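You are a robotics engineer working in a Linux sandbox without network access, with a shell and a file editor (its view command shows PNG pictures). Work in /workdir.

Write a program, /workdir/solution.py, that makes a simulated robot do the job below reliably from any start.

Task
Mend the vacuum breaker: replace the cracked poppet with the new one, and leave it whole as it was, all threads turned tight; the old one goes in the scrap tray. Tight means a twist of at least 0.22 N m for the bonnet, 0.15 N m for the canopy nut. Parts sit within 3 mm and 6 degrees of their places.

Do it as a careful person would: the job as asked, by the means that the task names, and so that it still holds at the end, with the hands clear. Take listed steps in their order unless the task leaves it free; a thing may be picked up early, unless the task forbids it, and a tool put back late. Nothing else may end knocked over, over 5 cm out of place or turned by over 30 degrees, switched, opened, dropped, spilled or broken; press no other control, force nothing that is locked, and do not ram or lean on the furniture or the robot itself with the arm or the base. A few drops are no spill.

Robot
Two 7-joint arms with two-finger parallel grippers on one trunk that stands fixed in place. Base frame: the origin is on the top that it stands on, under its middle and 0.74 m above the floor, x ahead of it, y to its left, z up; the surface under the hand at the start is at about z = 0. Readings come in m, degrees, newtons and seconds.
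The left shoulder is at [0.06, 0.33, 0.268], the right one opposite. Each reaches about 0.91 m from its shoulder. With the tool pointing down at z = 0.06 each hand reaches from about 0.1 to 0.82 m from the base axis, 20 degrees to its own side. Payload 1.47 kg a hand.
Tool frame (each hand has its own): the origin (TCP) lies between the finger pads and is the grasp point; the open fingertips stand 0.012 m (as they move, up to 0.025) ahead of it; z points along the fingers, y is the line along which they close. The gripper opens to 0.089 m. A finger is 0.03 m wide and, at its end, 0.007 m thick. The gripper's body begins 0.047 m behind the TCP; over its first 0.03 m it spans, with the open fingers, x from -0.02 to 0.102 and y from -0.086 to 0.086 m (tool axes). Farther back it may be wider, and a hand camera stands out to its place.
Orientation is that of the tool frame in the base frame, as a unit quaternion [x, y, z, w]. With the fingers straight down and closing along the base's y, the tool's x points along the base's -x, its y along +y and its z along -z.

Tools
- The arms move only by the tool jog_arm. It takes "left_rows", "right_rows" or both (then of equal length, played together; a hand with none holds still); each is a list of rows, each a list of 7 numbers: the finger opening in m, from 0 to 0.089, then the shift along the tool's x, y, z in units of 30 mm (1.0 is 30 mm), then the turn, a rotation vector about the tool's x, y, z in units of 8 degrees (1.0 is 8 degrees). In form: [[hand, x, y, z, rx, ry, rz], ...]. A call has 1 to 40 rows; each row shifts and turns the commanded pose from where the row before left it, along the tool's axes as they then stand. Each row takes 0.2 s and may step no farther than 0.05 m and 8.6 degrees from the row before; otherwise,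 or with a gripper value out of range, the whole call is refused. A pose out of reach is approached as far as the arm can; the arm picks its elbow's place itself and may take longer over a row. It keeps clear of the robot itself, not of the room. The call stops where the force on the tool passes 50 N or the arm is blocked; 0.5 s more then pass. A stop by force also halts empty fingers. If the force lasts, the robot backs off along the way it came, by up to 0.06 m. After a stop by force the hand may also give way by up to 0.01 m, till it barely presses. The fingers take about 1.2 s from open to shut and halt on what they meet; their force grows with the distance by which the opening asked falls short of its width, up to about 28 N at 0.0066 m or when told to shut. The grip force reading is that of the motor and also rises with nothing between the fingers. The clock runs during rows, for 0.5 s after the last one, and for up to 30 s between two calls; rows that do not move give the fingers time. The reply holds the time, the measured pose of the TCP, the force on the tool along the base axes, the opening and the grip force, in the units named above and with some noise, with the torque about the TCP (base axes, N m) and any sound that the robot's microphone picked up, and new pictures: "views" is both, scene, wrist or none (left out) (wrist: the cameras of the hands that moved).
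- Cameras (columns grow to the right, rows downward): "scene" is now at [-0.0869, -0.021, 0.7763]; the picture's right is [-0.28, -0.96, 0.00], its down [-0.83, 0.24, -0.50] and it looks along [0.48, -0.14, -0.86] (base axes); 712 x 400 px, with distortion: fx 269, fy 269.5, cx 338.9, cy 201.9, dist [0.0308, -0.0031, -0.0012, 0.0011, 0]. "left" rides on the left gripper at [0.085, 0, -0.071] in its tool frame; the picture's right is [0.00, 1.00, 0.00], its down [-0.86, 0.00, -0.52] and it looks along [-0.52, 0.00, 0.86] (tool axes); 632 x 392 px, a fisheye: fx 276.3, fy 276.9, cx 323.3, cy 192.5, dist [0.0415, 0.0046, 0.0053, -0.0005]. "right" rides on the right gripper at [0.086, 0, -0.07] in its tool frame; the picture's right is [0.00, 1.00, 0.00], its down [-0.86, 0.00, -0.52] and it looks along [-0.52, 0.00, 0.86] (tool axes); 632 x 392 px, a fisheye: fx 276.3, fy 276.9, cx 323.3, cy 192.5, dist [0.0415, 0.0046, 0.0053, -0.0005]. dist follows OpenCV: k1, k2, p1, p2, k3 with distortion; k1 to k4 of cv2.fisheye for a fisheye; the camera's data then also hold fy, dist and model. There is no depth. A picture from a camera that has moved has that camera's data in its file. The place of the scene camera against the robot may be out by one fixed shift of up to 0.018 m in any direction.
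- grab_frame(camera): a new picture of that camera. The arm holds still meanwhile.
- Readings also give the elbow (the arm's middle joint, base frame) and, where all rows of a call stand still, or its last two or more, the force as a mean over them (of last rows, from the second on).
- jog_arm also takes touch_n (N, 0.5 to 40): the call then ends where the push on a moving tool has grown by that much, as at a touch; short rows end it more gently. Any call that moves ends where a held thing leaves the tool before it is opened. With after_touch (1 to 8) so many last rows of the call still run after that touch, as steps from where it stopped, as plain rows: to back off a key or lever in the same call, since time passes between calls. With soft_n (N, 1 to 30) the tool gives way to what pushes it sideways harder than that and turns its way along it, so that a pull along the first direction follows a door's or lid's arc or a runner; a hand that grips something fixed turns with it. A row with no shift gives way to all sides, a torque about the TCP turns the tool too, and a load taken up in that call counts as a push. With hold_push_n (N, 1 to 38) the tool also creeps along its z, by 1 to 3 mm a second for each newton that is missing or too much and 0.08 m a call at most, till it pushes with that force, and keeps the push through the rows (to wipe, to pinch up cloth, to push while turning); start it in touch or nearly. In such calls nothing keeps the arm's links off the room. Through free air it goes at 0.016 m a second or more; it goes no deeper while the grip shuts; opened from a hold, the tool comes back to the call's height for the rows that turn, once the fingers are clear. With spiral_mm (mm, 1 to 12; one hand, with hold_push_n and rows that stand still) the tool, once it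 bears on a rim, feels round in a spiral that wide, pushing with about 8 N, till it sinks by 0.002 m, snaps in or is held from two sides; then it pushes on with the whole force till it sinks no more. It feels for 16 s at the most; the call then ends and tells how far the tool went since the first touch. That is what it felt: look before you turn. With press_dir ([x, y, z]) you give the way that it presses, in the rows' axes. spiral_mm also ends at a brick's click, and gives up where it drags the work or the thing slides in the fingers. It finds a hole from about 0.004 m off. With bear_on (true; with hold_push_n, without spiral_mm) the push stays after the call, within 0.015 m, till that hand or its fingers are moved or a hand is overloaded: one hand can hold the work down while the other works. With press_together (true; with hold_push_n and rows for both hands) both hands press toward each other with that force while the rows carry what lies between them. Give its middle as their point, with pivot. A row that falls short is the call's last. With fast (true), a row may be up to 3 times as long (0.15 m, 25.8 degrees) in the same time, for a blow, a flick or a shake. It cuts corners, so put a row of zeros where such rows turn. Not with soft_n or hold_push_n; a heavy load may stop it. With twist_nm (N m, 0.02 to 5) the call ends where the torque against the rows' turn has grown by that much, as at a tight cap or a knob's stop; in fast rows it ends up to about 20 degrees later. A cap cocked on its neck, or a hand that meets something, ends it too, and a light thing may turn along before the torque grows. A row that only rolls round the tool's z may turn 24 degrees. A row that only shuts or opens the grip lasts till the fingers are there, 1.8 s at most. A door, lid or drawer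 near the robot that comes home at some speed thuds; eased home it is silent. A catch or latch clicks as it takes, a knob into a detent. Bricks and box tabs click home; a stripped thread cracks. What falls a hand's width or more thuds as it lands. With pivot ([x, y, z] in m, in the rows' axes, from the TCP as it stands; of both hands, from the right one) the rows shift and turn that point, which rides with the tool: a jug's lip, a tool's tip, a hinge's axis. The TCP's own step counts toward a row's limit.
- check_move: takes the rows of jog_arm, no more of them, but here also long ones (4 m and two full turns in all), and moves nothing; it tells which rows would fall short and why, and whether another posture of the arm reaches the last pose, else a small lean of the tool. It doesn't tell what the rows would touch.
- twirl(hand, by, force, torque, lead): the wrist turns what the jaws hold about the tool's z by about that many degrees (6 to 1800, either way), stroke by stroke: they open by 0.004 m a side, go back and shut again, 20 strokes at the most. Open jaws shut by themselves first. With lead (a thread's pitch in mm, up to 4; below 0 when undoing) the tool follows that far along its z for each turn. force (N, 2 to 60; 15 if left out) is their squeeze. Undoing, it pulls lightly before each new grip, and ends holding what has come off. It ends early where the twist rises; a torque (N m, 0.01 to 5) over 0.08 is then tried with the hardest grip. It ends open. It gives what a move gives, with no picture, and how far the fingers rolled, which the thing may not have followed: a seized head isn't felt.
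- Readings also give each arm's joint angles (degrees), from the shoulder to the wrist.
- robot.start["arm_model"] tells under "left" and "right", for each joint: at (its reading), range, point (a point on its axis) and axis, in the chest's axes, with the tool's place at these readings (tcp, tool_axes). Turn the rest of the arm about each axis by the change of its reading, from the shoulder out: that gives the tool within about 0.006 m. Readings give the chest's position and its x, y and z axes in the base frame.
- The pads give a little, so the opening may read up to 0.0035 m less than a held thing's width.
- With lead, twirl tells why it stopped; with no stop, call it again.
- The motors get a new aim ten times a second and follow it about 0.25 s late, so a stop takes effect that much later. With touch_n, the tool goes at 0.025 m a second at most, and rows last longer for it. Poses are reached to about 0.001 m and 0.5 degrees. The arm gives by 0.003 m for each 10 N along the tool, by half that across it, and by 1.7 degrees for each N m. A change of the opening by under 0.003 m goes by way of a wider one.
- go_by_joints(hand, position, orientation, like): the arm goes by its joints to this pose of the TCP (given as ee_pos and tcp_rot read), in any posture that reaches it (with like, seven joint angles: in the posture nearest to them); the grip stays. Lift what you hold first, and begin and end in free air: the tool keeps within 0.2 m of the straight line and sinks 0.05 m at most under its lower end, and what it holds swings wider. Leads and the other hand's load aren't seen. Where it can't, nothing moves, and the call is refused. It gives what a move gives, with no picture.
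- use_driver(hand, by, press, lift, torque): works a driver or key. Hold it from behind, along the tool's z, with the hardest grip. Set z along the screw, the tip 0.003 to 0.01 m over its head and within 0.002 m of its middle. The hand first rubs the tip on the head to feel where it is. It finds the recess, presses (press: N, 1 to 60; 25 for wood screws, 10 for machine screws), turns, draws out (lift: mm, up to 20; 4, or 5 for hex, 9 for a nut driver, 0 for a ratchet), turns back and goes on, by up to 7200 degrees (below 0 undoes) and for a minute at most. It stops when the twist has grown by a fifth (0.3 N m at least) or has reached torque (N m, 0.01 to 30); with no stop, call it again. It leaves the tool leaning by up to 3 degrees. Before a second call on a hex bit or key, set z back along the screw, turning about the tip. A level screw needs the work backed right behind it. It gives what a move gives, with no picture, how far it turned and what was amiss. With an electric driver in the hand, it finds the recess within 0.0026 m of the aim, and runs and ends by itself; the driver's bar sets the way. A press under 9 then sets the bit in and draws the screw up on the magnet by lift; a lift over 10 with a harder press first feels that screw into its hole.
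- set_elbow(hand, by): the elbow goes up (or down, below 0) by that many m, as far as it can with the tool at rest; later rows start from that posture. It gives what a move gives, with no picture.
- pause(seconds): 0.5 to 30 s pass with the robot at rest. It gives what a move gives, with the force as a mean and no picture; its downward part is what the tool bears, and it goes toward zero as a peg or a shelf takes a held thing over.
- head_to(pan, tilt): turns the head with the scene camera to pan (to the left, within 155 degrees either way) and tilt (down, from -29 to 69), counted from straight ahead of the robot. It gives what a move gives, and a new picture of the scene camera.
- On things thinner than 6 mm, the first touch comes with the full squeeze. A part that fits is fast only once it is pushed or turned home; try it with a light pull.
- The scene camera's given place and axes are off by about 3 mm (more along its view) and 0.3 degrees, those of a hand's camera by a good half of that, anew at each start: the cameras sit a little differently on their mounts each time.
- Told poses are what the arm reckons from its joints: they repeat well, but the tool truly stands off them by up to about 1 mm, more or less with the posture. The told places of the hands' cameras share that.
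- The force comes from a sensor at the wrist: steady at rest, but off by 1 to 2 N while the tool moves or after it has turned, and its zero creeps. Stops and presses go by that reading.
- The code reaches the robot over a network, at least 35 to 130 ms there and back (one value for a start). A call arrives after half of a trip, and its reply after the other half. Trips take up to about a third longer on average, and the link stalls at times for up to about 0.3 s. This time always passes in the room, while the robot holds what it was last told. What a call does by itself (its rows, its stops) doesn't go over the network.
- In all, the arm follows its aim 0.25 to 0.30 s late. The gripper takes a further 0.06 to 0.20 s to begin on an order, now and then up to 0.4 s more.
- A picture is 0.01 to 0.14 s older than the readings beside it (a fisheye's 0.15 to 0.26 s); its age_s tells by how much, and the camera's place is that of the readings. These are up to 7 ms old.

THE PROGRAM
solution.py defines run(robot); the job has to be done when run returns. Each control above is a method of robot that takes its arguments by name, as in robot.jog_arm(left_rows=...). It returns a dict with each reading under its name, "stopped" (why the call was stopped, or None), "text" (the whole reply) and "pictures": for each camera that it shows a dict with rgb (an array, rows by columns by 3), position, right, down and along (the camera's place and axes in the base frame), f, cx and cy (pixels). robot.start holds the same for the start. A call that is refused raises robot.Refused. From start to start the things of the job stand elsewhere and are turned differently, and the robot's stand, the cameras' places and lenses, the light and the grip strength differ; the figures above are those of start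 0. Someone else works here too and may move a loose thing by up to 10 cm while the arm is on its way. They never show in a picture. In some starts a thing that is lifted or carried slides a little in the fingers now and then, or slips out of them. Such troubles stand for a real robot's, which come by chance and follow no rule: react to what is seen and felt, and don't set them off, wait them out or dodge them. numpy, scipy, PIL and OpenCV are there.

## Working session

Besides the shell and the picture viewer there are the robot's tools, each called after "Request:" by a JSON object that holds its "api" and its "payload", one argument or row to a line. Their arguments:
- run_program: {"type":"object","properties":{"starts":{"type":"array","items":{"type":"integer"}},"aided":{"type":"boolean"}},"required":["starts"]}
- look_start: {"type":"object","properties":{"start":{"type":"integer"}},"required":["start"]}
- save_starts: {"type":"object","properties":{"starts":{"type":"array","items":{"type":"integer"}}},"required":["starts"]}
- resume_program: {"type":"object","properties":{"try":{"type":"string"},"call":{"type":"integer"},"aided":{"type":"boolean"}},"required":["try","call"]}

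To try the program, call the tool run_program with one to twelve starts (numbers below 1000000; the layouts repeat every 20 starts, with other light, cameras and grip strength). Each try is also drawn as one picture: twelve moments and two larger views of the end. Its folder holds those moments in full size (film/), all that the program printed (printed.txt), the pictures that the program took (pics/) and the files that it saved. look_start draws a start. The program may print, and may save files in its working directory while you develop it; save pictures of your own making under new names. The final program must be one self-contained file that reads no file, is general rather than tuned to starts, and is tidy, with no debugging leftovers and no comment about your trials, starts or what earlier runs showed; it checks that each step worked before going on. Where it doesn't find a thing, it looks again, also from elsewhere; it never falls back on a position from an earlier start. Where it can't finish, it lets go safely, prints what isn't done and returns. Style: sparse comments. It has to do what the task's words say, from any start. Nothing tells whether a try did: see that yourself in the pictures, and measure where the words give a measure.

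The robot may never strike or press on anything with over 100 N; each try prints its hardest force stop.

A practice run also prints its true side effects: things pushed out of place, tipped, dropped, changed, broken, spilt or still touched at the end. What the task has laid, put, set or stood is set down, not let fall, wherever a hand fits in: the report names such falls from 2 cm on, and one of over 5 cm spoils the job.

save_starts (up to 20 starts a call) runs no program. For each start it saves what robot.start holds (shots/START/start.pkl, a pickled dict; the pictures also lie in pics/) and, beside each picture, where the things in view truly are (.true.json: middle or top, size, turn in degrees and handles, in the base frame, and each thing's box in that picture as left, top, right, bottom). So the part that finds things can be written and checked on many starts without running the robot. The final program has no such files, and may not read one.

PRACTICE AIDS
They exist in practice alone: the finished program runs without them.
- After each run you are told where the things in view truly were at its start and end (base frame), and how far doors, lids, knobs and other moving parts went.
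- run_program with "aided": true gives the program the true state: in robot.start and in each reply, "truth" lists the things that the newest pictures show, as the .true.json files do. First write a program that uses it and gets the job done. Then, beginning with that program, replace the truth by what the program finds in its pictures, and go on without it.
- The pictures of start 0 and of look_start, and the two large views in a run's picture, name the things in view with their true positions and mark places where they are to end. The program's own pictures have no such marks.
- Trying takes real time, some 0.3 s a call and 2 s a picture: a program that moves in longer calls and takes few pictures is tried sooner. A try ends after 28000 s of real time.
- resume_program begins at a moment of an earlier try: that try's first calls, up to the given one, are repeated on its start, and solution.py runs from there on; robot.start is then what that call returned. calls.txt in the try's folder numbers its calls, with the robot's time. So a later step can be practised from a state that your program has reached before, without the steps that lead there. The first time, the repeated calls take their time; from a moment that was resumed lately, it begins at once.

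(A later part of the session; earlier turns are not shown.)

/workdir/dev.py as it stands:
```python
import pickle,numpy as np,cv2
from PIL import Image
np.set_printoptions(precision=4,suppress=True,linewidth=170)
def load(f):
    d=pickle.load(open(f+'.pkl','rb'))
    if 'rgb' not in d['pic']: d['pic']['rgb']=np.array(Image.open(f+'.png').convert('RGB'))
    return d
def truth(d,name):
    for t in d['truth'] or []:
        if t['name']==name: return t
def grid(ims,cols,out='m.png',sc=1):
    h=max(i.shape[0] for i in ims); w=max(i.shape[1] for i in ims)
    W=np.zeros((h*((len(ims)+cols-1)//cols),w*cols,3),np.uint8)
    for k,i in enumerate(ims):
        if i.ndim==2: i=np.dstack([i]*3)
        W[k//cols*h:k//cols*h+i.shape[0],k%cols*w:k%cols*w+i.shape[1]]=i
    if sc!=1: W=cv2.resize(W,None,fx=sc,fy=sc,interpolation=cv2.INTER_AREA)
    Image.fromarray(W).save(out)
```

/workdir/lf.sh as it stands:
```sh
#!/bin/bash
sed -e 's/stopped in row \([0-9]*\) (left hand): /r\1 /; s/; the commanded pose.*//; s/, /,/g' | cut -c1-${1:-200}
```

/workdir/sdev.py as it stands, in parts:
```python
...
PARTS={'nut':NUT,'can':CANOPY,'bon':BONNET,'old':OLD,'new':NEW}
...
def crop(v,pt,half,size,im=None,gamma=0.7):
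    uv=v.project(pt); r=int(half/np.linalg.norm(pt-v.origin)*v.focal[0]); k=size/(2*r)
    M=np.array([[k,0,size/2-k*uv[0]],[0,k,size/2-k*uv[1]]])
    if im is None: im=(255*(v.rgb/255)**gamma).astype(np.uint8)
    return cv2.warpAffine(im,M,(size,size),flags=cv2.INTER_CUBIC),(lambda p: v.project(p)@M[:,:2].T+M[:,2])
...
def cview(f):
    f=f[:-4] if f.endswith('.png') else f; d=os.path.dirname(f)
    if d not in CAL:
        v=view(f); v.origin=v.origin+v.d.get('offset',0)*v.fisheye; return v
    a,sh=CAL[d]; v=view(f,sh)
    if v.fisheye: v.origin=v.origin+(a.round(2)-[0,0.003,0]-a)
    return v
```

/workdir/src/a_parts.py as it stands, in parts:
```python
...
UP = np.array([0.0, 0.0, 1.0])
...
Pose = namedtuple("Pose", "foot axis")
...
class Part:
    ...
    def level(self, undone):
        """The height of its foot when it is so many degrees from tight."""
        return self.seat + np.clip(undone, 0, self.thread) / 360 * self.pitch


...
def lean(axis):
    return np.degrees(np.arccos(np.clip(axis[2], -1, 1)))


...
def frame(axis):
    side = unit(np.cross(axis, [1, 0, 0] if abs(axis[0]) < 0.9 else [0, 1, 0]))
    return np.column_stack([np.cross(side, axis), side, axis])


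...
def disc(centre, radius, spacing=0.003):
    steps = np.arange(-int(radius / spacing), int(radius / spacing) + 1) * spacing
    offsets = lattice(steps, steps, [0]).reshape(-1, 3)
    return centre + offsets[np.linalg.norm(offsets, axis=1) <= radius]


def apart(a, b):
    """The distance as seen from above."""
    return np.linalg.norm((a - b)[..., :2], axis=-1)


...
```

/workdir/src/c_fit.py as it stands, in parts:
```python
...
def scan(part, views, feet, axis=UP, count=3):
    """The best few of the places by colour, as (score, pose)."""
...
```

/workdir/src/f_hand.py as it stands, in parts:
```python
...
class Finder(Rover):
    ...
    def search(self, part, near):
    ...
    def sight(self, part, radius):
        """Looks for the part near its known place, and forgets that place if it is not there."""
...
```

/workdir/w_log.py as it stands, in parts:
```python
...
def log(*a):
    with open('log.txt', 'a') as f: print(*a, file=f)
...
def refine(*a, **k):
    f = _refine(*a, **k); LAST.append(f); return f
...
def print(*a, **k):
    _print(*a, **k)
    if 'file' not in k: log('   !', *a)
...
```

```bash
cd /workdir; cat > ev3.sh <<'E'
#!/bin/bash
grep -E '^\s+(!|# (best_find|plan_grasp|sight.*NONE))' $1/log.txt | tail -n +2 | sed 's/array//g; s/np.float64//g; s/ cpu.*//; s/^ *//; s/, /,/g; s/  */ /g; s/# best_find/find/; s/# plan_grasp/ grasp/; s/ (0\.[0-9]* c[^)]*) (0\.[0-9]* c[^)]*) (0\.[0-9]* c[^)]*)$//; s/[()]//g; s/,False//; s/\(\.[0-9][0-9][0-9]\)[0-9]/\1/g; s/cracked poppet/old/; s/new poppet/new/; s/canopy nut/nut/;s/Trying again: //' | awk '/NONE/{n++; if(n>2) next} !/NONE/{n=0} {print}' | sed '/NONE/!s/\( e0\.[0-9]*\) .*/\1/' | cut -c1-${2:-130}
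E
chmod +x ev3.sh; for s in 27 29 30; do echo == $s; ./ev3.sh runs/021_start$s | head -60; done; tail -12 runs/021_start28/log.txt | cut -c1-120
```

```text
== 27
! DROPPED nut [0.42,-0.173,0.174] 0
! the nut is not in the fingers.
find nut mid [ 0.42 -0.173 0.174 ] lean 0 err [ 0. -0.3 0. ] tilt 0 s0.69 c0.84 e0.70
! DROPPED bonnet [0.42,-0.173,0.142] 0
! the bonnet is not in the fingers.
find bonnet NONE truth [0.421,-0.169,0.144],18 0.27 c0.67 e0.33 [ 0.421 -0.174 0.111] l0
find bonnet NONE truth [0.421,-0.169,0.144],18 0.20 c0.52 e0.29 [ 0.431 -0.148 0.028] l89
find bonnet mid [ 0.419 -0.165 0.145 ] lean 0 err [-1.9 3.2 1. ] tilt 18 s0.33 c0.67 e0.40
 grasp [ 0.419,-0.165, 0.148],-15,0,0.075,0.0
# sight bonnet NONE truth [0.421,-0.169,0.144],18 0.27 c0.67 e0.33 [ 0.423 -0.177 0.111] l0
find bonnet mid [ 0.407 -0.143 0.022] lean 125 err [ -13.9 25.4 -121.2] tilt 18 s0.31 c0.59 e0.42
! the hand cannot get at the bonnet.
find bonnet mid [ 0.407 -0.143 0.022] lean 125 err [ -13.5 25.7 -121.2] tilt 18 s0.31 c0.60 e0.41
! the hand cannot get at the bonnet.
find bonnet mid [ 0.407 -0.143 0.022] lean 125 err [ -13.4 25.6 -121.2] tilt 18 s0.30 c0.60 e0.39
! the hand cannot get at the bonnet.
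find bonnet NONE truth [0.421,-0.169,0.144],18 0.28 c0.69 e0.33 [ 0.421 -0.173 0.111] l0
find bonnet NONE truth [0.421,-0.169,0.144],18 0.26 c0.38 e0.49 [ 0.238 -0.133 0.047] l127
find bonnet mid [ 0.418 -0.165 0.145 ] lean 0 err [-2.3 3.6 1. ] tilt 18 s0.33 c0.68 e0.40
 grasp [ 0.418,-0.165, 0.148],-15,0,0.075,0.0
# sight bonnet NONE truth [0.421,-0.169,0.144],18 0.30 c0.66 e0.37 [ 0.423 -0.176 0.111] l0
find bonnet NONE truth [0.421,-0.169,0.144],18 0.30 c0.60 e0.40 [ 0.379 -0.149 0.043] l122
find bonnet mid [ 0.419 -0.165 0.145 ] lean 0 err [-2. 3.2 1. ] tilt 18 s0.34 c0.68 e0.40
 grasp [ 0.419 ,-0.165, 0.148],120,0,0.075,0.0
# sight bonnet NONE truth [0.421,-0.169,0.144],18 0.19 c0.72 e0.22 [ 0.422 -0.166 0.111] l0
! DROPPED old [0.421,-0.173,0.104] 0
! the old is not in the fingers.
find old NONE truth [0.421,-0.173,0.104],0 0.37 c0.48 e0.58 [ 0.42 -0.173 0.076] l1
find old NONE truth [0.421,-0.173,0.104],0 0.33 c0.45 e0.55 [ 0.42 -0.172 0.076] l1
! ^^^^^^^^^^^^^^^^^^^^^^
== 29
! DROPPED canopy [0.385,-0.076,0.158] 48
! the canopy is not in the fingers.
find canopy NONE truth [0.385,-0.076,0.158],48 0.14 c0.50 e0.21 [ 0.36 -0.132 0.039] l149
find canopy NONE truth [0.385,-0.076,0.158],48 0.17 c0.44 e0.28 [ 0.387 -0.139 0.033] l156
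! the canopy was not found.
find canopy NONE truth [0.385,-0.076,0.158],48 0.18 c0.49 e0.28 [ 0.388 -0.118 0.123] l3
find canopy NONE truth [0.385,-0.076,0.158],48 0.13 c0.46 e0.22 [ 0.39 -0.116 0.124] l6
! the canopy was not found.
find canopy NONE truth [0.385,-0.076,0.158],48 0.22 c0.47 e0.35 [ 0.403 -0.124 0.122] l13
find canopy NONE truth [0.385,-0.076,0.158],48 0.19 c0.50 e0.29 [ 0.404 -0.125 0.12 ] l5
! the canopy was not found.
find canopy NONE truth [0.385,-0.076,0.158],48 0.11 c0.40 e0.20 [ 0.401 -0.088 0.121] l0
find canopy NONE truth [0.385,-0.076,0.158],48 0.15 c0.43 e0.25 [ 0.389 -0.116 0.126] l7
! Stopped: the canopy was not found. Not done: take off the canopy; take off the bonnet; scrap the old; fit the new; fit the bonne
== 30
! DROPPED nut [0.223,-0.189,0.008] 0
! the nut is not in the fingers.
find nut mid [ 0.222 -0.188 0.007] lean 0 err [-0.8 0.4 -0.5] tilt 0 s0.48 c0.68 e0.57
 grasp [ 0.222,-0.188, 0.027],-60,0,0.049,0.0
! DROPPED bonnet [0.42,-0.173,0.145] 0
! the bonnet is not in the fingers.
find bonnet mid [ 0.419 -0.172 0.145 ] lean 0 err [-0.7 0.2 0. ] tilt 0 s0.51 c0.72 e0.58
! DROPPED old None None
! the old is not in the fingers.
find old mid [ 0.419 -0.173 0.104 ] lean 0 err [-1.6 0.6 0. ] tilt 0 s0.35 c0.44 e0.58
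 grasp [ 0.278,-0.235, 0.065 ],0,0,0.034,0.0
 grasp [ 0.253,-0.270, 0.065 ],0,0,0.034,0.0
 grasp [0.263,0.104,0.037],-105,0,0.075,0.7
! DROPPED bonnet [0.149,0.058,0.023] 126
! the bonnet is not in the fingers.
find bonnet mid [0.149 0.057 0.022] lean 125 err [ 0.9 -0.8 -0.2] tilt 126 s0.58 c0.78 e0.62
 grasp [0.158,0.056,0.040],63,0,0.075,10.7
find bonnet mid [0.170 0.168 0.022] lean 125 err [-1.1 -0.4 -0.2] tilt 126 s0.49 c0.85 e0.49
 grasp [0.169,0.160,0.040],-43,0,0.075,10.7
find bonnet mid [0.166 0.179 0.034 ] lean 0 err [ -3.7 -12.6 6. ] tilt 90 s0.31 c0.77 e0.34
 grasp [0.166,0.179,0.037],15,0,0.075,0.7
# sight bonnet NONE truth [0.17,0.192,0.028],90 0.17 c0.74 e0.19 [0.163 0.184 0. ] l0
find bonnet mid [0.168 0.192 0.027] lean 90 err [-1.1 0.1 -0.5] tilt 90 s0.37 c0.83 e0.37
 grasp [0.166,0.182,0.039],129,0,0.075,2.7
! the bonnet is not in the fingers.
find bonnet NONE truth [0.117,0.204,0.028],90 0.26 c0.64 e0.33 [0.111 0.19 0. ] l0
find bonnet NONE truth [0.117,0.204,0.028],90 0.49 c0.84 e0.50 [0.107 0.171 0.029] l90
find bonnet mid [0.106 0.197 0.022] lean 125 err [-10.2 -6.3 -5.2] tilt 90 s0.49 c0.71 e0.57
 grasp [0.112,0.188 ,0.04 ],10,15,0.075,11.7
 grasp [0.118,0.183,0.04 ],9,15,0.075,15.7
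 grasp [0.113,0.192,0.04 ],6,15,0.075,19.7
find bonnet mid [0.108 0.193 0.034 ] lean 0 err [ -4.4 -12.6 6. ] tilt 90 s0.29 c0.69 e0.34
 grasp [0.108,0.193,0.039],-150,-15,0.075,3.7
# sight bonnet NONE truth [0.112,0.207,0.027],98 0.18 c0.70 e0.21 [0.11 0.186 0. ] l0
find bonnet mid [0.152 0.122 0.022] lean 125 err [ 0.6 -0.1 -0.2] tilt 126 s0.55 c0.82 e0.57
 grasp [0.159,0.117,0.040],26,0,0.075,10.7
find bonnet mid [0.157 0.142 0.022] lean 125 err [-6.3 -6.6 -5.2] tilt 90 s0.39 c0.73 e0.44
 grasp [0.158,0.141,0.068],-84,0,0.058,11.7,True
find bonnet mid [0.150 0.154 0.027] lean 90 err [-0.3 -0.4 -0.5] tilt 90 s0.39 c0.87 e0.38
 grasp [0.150,0.144,0.039],152,0,0.075,2.7
find bonnet mid [0.161 0.103 0.022] lean 125 err [ -6.9 1.5 -11.2] tilt 0 s0.31 c0.74 e0.35
 grasp [0.169 ,0.101,0.040],-132,0,0.075,10.7
# sight bonnet NONE truth [0.168,0.102,0.034],0 0.14 c0.77 e0.16 [0.183 0.099 0.042] l125
! the bonnet could not be picked up.
find bonnet mid [0.167 0.102 0.034 ] lean 0 err [-0.6 0.4 0. ] tilt 0 s0.38 c0.88 e0.37
 grasp [0.167,0.102,0.037],135,0,0.075,0.0
! the bonnet does not go in.
 grasp [ 0.155,-0.150, 0.050],0,0,0.046,0.0
! DROPPED canopy [0.159,-0.206,0.019] 0
! the canopy is not in the fingers.
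find canopy mid [ 0.158 -0.205 0.019 ] lean 0 err [-0.9 0.6 0. ] tilt 0 s0.63 c0.94 e0.58
 grasp [ 0.158,-0.205, 0.050],0,0,0.046,0.0
! ^^^^^^^^^^^^^^^^^^^^^^
289 573.3 can pick.seize.seize.move [0.1047, -0.1516, 0.1105] q7 7.2 F [0.1, -0.2, -1.8] Tz -0.01 o 0.0259  can:[0.104, 
290 574.2 can pick.seize.fumble.move [0.1063, -0.1538, 0.1003] q7 7.9 F [0.2, -0.3, -2.1] Tz 0.0 o 0.0259  can:[0.106, -
291 575.3 can pick.seize.fumble [0.1059, -0.1537, 0.1001] q7 11.2 F [0.1, -0.1, -1.8] Tz 0.0 o 0.0259  can:[0.106, -0.14
292 576.8 can pick.seize.fumble.let_fall.rest [0.1062, -0.1538, 0.1003] q7 11.2 F [0.1, -0.25, -0.4] Tz -0.01 o 0.0555  
293 579.0 can pick.seize.fumble.let_fall.rest [0.1062, -0.1538, 0.1002] q7 11.2 F [0.1, -0.27, 0.21] Tz 0.0 o 0.0555   
   ! DROPPED canopy [0.106, -0.169, 0.019] 0
294 580.5 can pick.seize.fumble [0.1063, -0.1541, 0.1004] q7 -5.6 F [0.2, 0.0, 0.1] Tz -0.02 o 0.0555   
   ! Stopped: row 1 steps farther than a row can; nothing moved. Not done: fit the canopy; fit the canopy nut; check on 
295 582.7 can leave.withdraw.move [0.106, -0.1461, 0.1296] q7 0.3 F [0.2, 0.1, 0.1] Tz -0.01 o 0.0555   
   # placing_aim (array([ 0.105, -0.15 ,  0.   ]), 0, (0, 0)) cpu 0.1
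298 585.0 can leave.park.travel [0.1053, -0.1514, 0.1375] q7 5.4 F [-0.02, -0.08, 0.0] Tz 0.0 o 0.0555   
   ! The hand could not be drawn back fully: the canopy is not in the fingers.
```

```bash
cd /workdir && cat t20.py; ls runs/021_start27/v*search*.png | head -4; ls runs/021_start29/v*search*.png | head -3;  ls runs/021_start26/v*search*.png | head -3; cat > t24.py <<'E'
from sdev import *
ims=[]
for d,tag in (('021_start27','bon'),('021_start29','can'),('021_start26','old'),('021_start24','old')):
    row=[]
    for f in sorted(glob.glob(f'runs/{d}/v*_{tag}_*search*.png'))[:3]:
        v=cview(f); row.append(crop(v,v.d['breaker']+0.13*UP,0.075,190)[0])
    ims.append(np.hstack(row))
Image.fromarray(np.vstack([np.hstack(ims[:2]),np.hstack(ims[2:])])).save('m.png')
E
python3 t24.py
```

```text
from sdev import *
vs=[cview(f) for f in sorted(glob.glob('runs/014_start18/v*search.png'))[:3]]
b=Bench(); cells=b.cells[b.around(vs[0].p,0.25)]
t=time.time()
g=[x for r in fallen_poses(NEW) for x in scan(NEW,vs,cells+r.foot,r.axis,4)]
print(time.time()-t); g.sort(key=lambda x:-x[0])
for s,p in g[:6]:
    f=fit_resting(NEW,vs,p); print(round(s,2),p.foot.round(3),p.axis.round(2),'->',round(f.score,2),f.pose.foot.round(4),f.pose.axis.round(2))
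f=max((fit_resting(NEW,vs,p) for s,p in g[:6]),key=merit); f2=fit_free(NEW,vs,f.pose); print(f,f2,lean(f2.pose.axis),f.pose.foot+f.pose.axis*0.029)
ims=[]
for draw in (0,1):
  for v in vs:
    im,pr=crop(v,f.pose.foot+f.pose.axis*0.02,0.05,330)
    if draw:
        for q in pr(f.pose.foot+Sketch(NEW,f.pose,v).edges): cv2.circle(im,tuple(int(round(x)) for x in q),1,(0,255,255),-1)
    ims.append(im)
Image.fromarray(np.vstack([np.hstack(ims[:3]),np.hstack(ims[3:])])).save('m.png')
runs/021_start27/v095_nut_pick-search.png
runs/021_start27/v098_nut_pick-search.png
runs/021_start27/v160_bon_pick-search.png
runs/021_start27/v163_bon_pick-search.png
runs/021_start29/v108_can_pick-search.png
runs/021_start29/v111_can_pick-search.png
runs/021_start29/v114_can_pick-search.png
runs/021_start26/v150_old_pick-search.png
runs/021_start26/v153_old_pick-search.png
runs/021_start26/v156_old_pick-search.png
```

View /workdir/m.png

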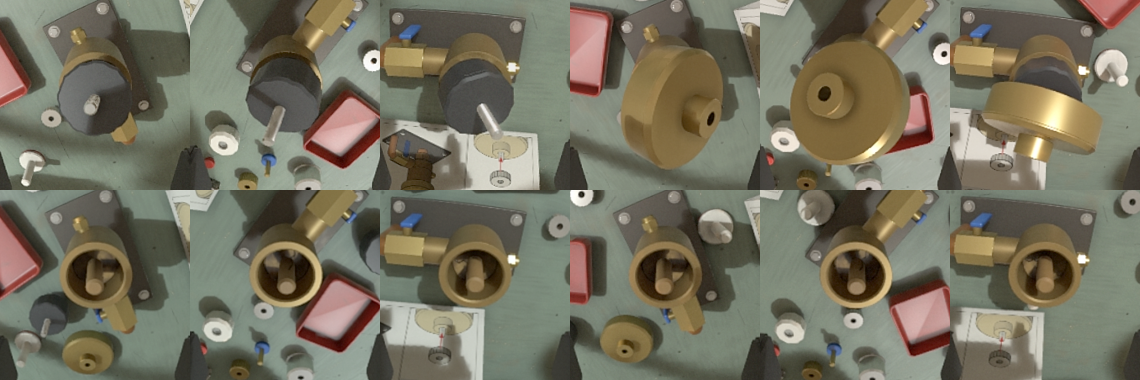

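```bash
cd /workdir && cat > t25.py <<'E'
from sdev import *
from multiprocessing import Pool
np.set_printoptions(precision=4,suppress=True); cv2.setNumThreads(1)
def leaning(angle, step):
    return [Rotation.from_euler("yz", [angle, heading], degrees=True).apply(UP) for heading in range(0, 360 if angle % 180 else 1, step)]
def perched_fits(part, views, breaker):
    heights = np.arange(part.seat - 0.01, part.entry + 0.01, 0.005) + part.height / 2
    middles = np.vstack([disc(breaker + height * UP, 0.028, 0.004) for height in heights])
    guesses = [guess for axis in leaning(0, 0 + 1) + leaning(20, 60) + leaning(45, 40)
               for guess in scan(part, views, middles - axis * part.height / 2, axis, 1)]
    poses = [pose for _, pose in sorted(guesses, key=lambda guess: -guess[0])[:5]]
    for pose in poses + [Pose(breaker + part.level(part.thread) * UP, UP)]:
        for step in (4, 2):
            find = refine(part, views, pose, np.eye(3), frame(pose.axis).T[:2], step)
            pose = find.pose
        yield find
def job(a):
    d,tag,fs=a; part=PARTS[tag]; vs=[cview(f) for f in fs]; b=vs[0].d['breaker']
    if apart(vs[-1].p,b)>0.16: return ''
    t=[truth(v.d,part.name) for v in vs]; t=[x for x in t if x]; t=t[-1] if t else None
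    t0=time.process_time(); fi=sorted(perched_fits(part,vs,b),key=merit)[::-1]; dt=time.process_time()-t0
    o=f"{d} {os.path.basename(fs[0])[:8]} d{apart(vs[-1].p,b):.2f} truth {t and (round(t['centre'][2],3),t['tilt'])} {dt:.0f}s"
    for f in fi[:2]:
        mid=f.pose.foot+f.pose.axis*part.height/2
        o+=f" | s{f.score:.2f} c{f.colour:.2f} e{f.edge:.2f} l{lean(f.pose.axis):.0f} {((mid-(t['centre'] if t and t['centre'][2]>0.08 else b))*1e3).round(0)}"
    return o
jobs=[]
for d in sorted(glob.glob('runs/021_*')+glob.glob('runs/020_*')):
    for tag in PARTS:
        fs=sorted(glob.glob(f'{d}/v*_{tag}_*search.png'))
        for i in range(0,min(len(fs)-1,6),3): jobs.append((d[5:],tag,fs[i:i+3]))
with Pool(2) as P:
    for o in P.map(job,jobs,1):
        if o: print(o)
E
OMP_NUM_THREADS=1 python3 t25.py
```

```text
020_start18 v089_nut d0.01 truth (0.174, 0) 2s | s0.61 c0.77 e0.66 l1 [-0. -0.  0.] | s0.61 c0.77 e0.66 l1 [-0. -0.  0.]
020_start23 v092_nut d0.11 truth (0.008, 0) 1s | s0.19 c0.44 e0.32 l34 [ 14.  28. 182.] | s0.11 c0.07 e0.49 l35 [  5.  37. 174.]
021_start24 v113_can d0.01 truth (0.14, 0) 3s | s0.55 c0.86 e0.55 l1 [-1. -1.  0.] | s0.54 c0.86 e0.53 l1 [-0. -1.  1.]
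021_start24 v176_old d0.01 truth (0.104, 0) 3s | s0.33 c0.44 e0.55 l1 [ 0. -0.  1.] | s0.26 c0.47 e0.42 l17 [-8. -1.  2.]
021_start24 v185_old d0.15 truth (0.104, 0) 3s | s0.24 c0.36 e0.46 l3 [-1. -1. 30.] | s0.23 c0.48 e0.37 l50 [-10.  -5.  19.]
021_start26 v150_old d0.00 truth (0.104, 0) 3s | s0.33 c0.44 e0.57 l1 [1. 0. 1.] | s0.24 c0.48 e0.38 l5 [-15.  -1.  24.]
021_start26 v159_old d0.15 truth (0.104, 0) 3s | s0.24 c0.34 e0.48 l4 [-2. -1. 32.] | s0.23 c0.34 e0.47 l4 [-2. -1. 32.]
021_start27 v095_nut d0.01 truth (0.174, 0) 1s | s0.72 c0.85 e0.72 l3 [-0. -0.  1.] | s0.71 c0.85 e0.71 l3 [-0. -0.  1.]
021_start27 v160_bon d0.01 truth (0.144, 18) 2s | s0.58 c0.79 e0.61 l18 [-0. -0. -0.] | s0.57 c0.79 e0.61 l18 [ 0. -0. -0.]
021_start27 v169_bon d0.15 truth (0.144, 18) 2s | s0.44 c0.63 e0.57 l17 [-0. -0.  0.] | s0.44 c0.63 e0.56 l17 [-0. -0.  0.]
021_start27 v361_old d0.01 truth (0.104, 0) 3s | s0.35 c0.46 e0.57 l1 [-1.  0.  1.] | s0.23 c0.40 e0.42 l15 [ 1. -3. 26.]
021_start28 v150_old d0.00 truth (0.104, 0) 3s | s0.29 c0.42 e0.51 l1 [ 0. -1.  2.] | s0.25 c0.41 e0.45 l17 [ 2. -5. 27.]
021_start28 v210_new d0.16 truth (0.029, 0) 1s | s0.15 c0.40 e0.27 l46 [ 28.  -7. 140.] | s0.13 c0.31 e0.28 l42 [ 25.  -7. 145.]
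021_start29 v108_can d0.00 truth (0.158, 48) 5s | s0.59 c0.86 e0.59 l48 [ 0. -1.  0.] | s0.59 c0.85 e0.58 l49 [ 0. -1.  0.]
021_start29 v117_can d0.15 truth (0.158, 48) 4s | s0.53 c0.82 e0.54 l49 [-0. -0.  1.] | s0.30 c0.82 e0.31 l49 [-0. -0.  1.]
021_start30 v095_nut d0.01 truth (0.008, 0) 1s | s0.20 c0.31 e0.43 l66 [-34. -10. 133.] | s0.18 c0.36 e0.36 l65 [-24. -15. 153.]
021_start30 v198_old d0.01 truth (0.104, 0) 2s | s0.35 c0.45 e0.59 l0 [-2.  0.  1.] | s0.26 c0.47 e0.42 l21 [-3. -7.  8.]
```

```bash
cd /workdir && grep -B17 -A14 'does not go in' runs/021_start30/log.txt | sed 's/ q7 [-0-9.]*//; s/ Tz [-0-9.]*//' | ./lf.sh 190 | grep -v 'look.rest'
```

```text
520 1301.0 bon pick.seize.seize.move [0.1679,0.102,0.1113] F [-3.4,1.7,6.8] o 0.0749   
521 1304.6 bon pick.seize.seize.move [0.1675,0.1026,0.0376] F [-0.2,0.2,0.1] o 0.0749   
   # sight bonnet mid [0.1676 0.1025 0.034 ] lean 0 err [-0.4  0.5  0. ] tilt 0 (0.58 c0.83 e0.59 [0.168 0.102 0.   ] l0) cpu 0.2
523 1307.5 bon pick.seize.seize.set_grip.rest [0.1675,0.1025,0.0379] F [-0.13,0.2,0.2] o 0.0553   
524 1309.1 bon pick.seize.seize.move [0.1676,0.1027,0.1095] F [0.1,0.0,-1.0] o 0.0553  bon:[0.168,0.103,0.106],-120,0  
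525 1314.2 bon insert.travel [0.4196,-0.1726,0.1717] F [-0.3,0.3,-0.1] o 0.0547  bon:[0.42,-0.173,0.166],114,0  
   # fit_held bonnet mid [ 0.4204 -0.1739  0.1679] lean 0 err [ 0.4 -0.9  1.9] tilt 0 s0.27 c0.70 e0.31 moved [ 0.9 -1.2  0. ] cpu 0.1
527 1316.0 bon insert.move [0.4183,-0.1711,0.162] F [-0.2,0.0,-0.2] o 0.0547  bon:[0.419,-0.171,0.157],114,0  
528 1318.3 bon insert.lower [0.419,-0.1715,0.1526] F [0.0,-0.4,-0.6] o 0.0547  bon:[0.419,-0.171,0.147],113,3 STOP r8 the force on the tool changed by as much as was asked
529 1319.0 bon insert.lower.rest [0.4189,-0.1715,0.1528] F [0.03,-0.2,-0.65] o 0.0547  bon:[0.419,-0.171,0.147],113,3  
   # lower 3.9 cpu 0.0
530 1336.2 bon insert.rest [0.4195,-0.1733,0.1509] F [0.39,-0.55,3.02] o 0.0547  bon:[0.42,-0.173,0.145],113,0  ['the left tool went since the first touch: [0.0005,-0.0015,-0.001]']
531 1337.4 bon insert.lower [0.4194,-0.1732,0.1509] F [-0.1,0.3,0.6] o 0.0547  bon:[0.42,-0.173,0.145],114,0 STOP r3 the force on the tool changed by as much as was asked
532 1338.2 bon insert.lower.rest [0.4194,-0.1733,0.1509] F [-0.26,0.19,0.46] o 0.0547   
   # lower 2.0 cpu 0.0
   ! Trying again: the bonnet does not go in.
533 1340.2 bon withdraw.move [0.4196,-0.1733,0.1805] F [0.2,-0.1,-1.0] o 0.0547  bon:[0.42,-0.173,0.175],114,0  
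535 1341.6 bon insert.travel [0.4194,-0.1736,0.1721] F [0.1,0.0,-0.8] o 0.0547  bon:[0.42,-0.174,0.166],114,0  
   # fit_held bonnet mid [ 0.419  -0.1732  0.1656] lean 1 err [-1.   0.8 -0.4] tilt 0 s0.36 c0.69 e0.42 moved [-0.7  1.  -2.6] cpu 0.1
537 1343.4 bon insert.move [0.4204,-0.1742,0.1654] F [0.2,-0.4,-0.5] o 0.0547  bon:[0.421,-0.174,0.16],113,1  
538 1345.5 bon insert.lower [0.4208,-0.1743,0.1571] F [-0.1,0.5,0.1] o 0.0547  bon:[0.421,-0.175,0.151],113,1 STOP r7 the force on the tool changed by as much as was asked
539 1346.3 bon insert.lower.rest [0.4208,-0.1744,0.1571] F [-0.06,0.35,-0.09] o 0.0547   
   # lower 5.6 cpu 0.0
540 1364.2 bon insert.rest [0.4196,-0.1731,0.1508] F [0.97,-0.8,2.54] o 0.0547  bon:[0.42,-0.173,0.145],113,0  ['the left tool went since the first touch: [-0.0007,0.0009,-0.0008]']
541 1365.6 bon insert.lower [0.4196,-0.1731,0.1508] F [0.5,-3.2,0.2] o 0.0547  STOP r4 the force on the tool changed by as much as was asked
542 1366.4 bon insert.lower.rest [0.4196,-0.1731,0.1508] F [0.92,-4.89,-0.24] o 0.0547   
   # lower -0.7 cpu 0.0
543 1368.0 bon screw.grip_mounted.release.set_grip.rest [0.4196,-0.1731,0.1507] F [-0.01,-0.25,0.13] o 0.0671   
544 1370.0 bon screw.grip_mounted.turn [0.42,-0.1712,0.1516] F [1.0,-0.5,-1.4] o 0.0671   
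```

```bash
cd /workdir && cat > st1.py <<'E'
import re,glob,sys,numpy as np
np.set_printoptions(precision=1,suppress=True,linewidth=200)
D={}
for f in sum((glob.glob(f'runs/{r}_*/log.txt') for r in sys.argv[1:]),[]):
    L=open(f).read().split('\n')
    for i,l in enumerate(L):
        m=re.search(r'# fit_held (.*) mid .* err \[(.*?)\] tilt (\d+) s\S+ c\S+ e(\S+) moved \[(.*?)\]',l)
        if m:
            nx=' '.join(L[i:i+7]); e=np.array(m[2].split(),float); mv=np.array(m[5].split(),float)
            D.setdefault(m[1],[]).append([np.hypot(*e[:2]),np.hypot(*(e-mv)[:2]),e[2],(e-mv)[2],float(m[4])*10,'insert.rest' in nx,int(m[3])])
for k,v in D.items():
    v=np.array(v); print(k,len(v),'spirals',int(v[:,5].sum()))
    for n,c in zip(['xy after','xy before','z after','z before','edge*10'],v.T): print('  ',n,np.percentile(c,[0,10,50,90,100]))
E
python3 st1.py 014 020
```

```text
new poppet 22 spirals 0
   xy after [0.3 0.3 0.7 1.1 2.2]
   xy before [0.2 0.3 0.6 1.  1.3]
   z after [-0.8 -0.5  0.   0.4  2.9]
   z before [-0.8 -0.5  0.   0.4  2.9]
   edge*10 [4.2 4.7 5.4 5.6 5.8]
bonnet 22 spirals 1
   xy after [0.1 0.2 0.6 0.9 1. ]
   xy before [0.2 0.3 0.4 0.9 1.1]
   z after [-0.7 -0.4 -0.1  0.5  0.6]
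   z before [-0.7 -0.4 -0.1  0.6  3.9]
   edge*10 [3.6 3.8 4.2 4.7 4.8]
canopy 22 spirals 1
   xy after [0.1 0.3 0.4 1.  1.3]
   xy before [0.1 0.3 0.7 1.2 1.5]
   z after [-0.5 -0.4  0.1  0.4  0.5]
   z before [-0.5 -0.4  0.1  0.4  0.5]
   edge*10 [5.5 5.5 6.1 6.4 6.5]
canopy nut 22 spirals 4
   xy after [0.1 0.1 0.7 0.9 1. ]
   xy before [0.1 0.4 0.7 0.9 1.4]
   z after [-0.6 -0.4 -0.1  0.3  0.6]
   z before [-0.6 -0.4 -0.1  0.3  0.6]
   edge*10 [6.4 6.6 7.2 7.6 7.7]
```

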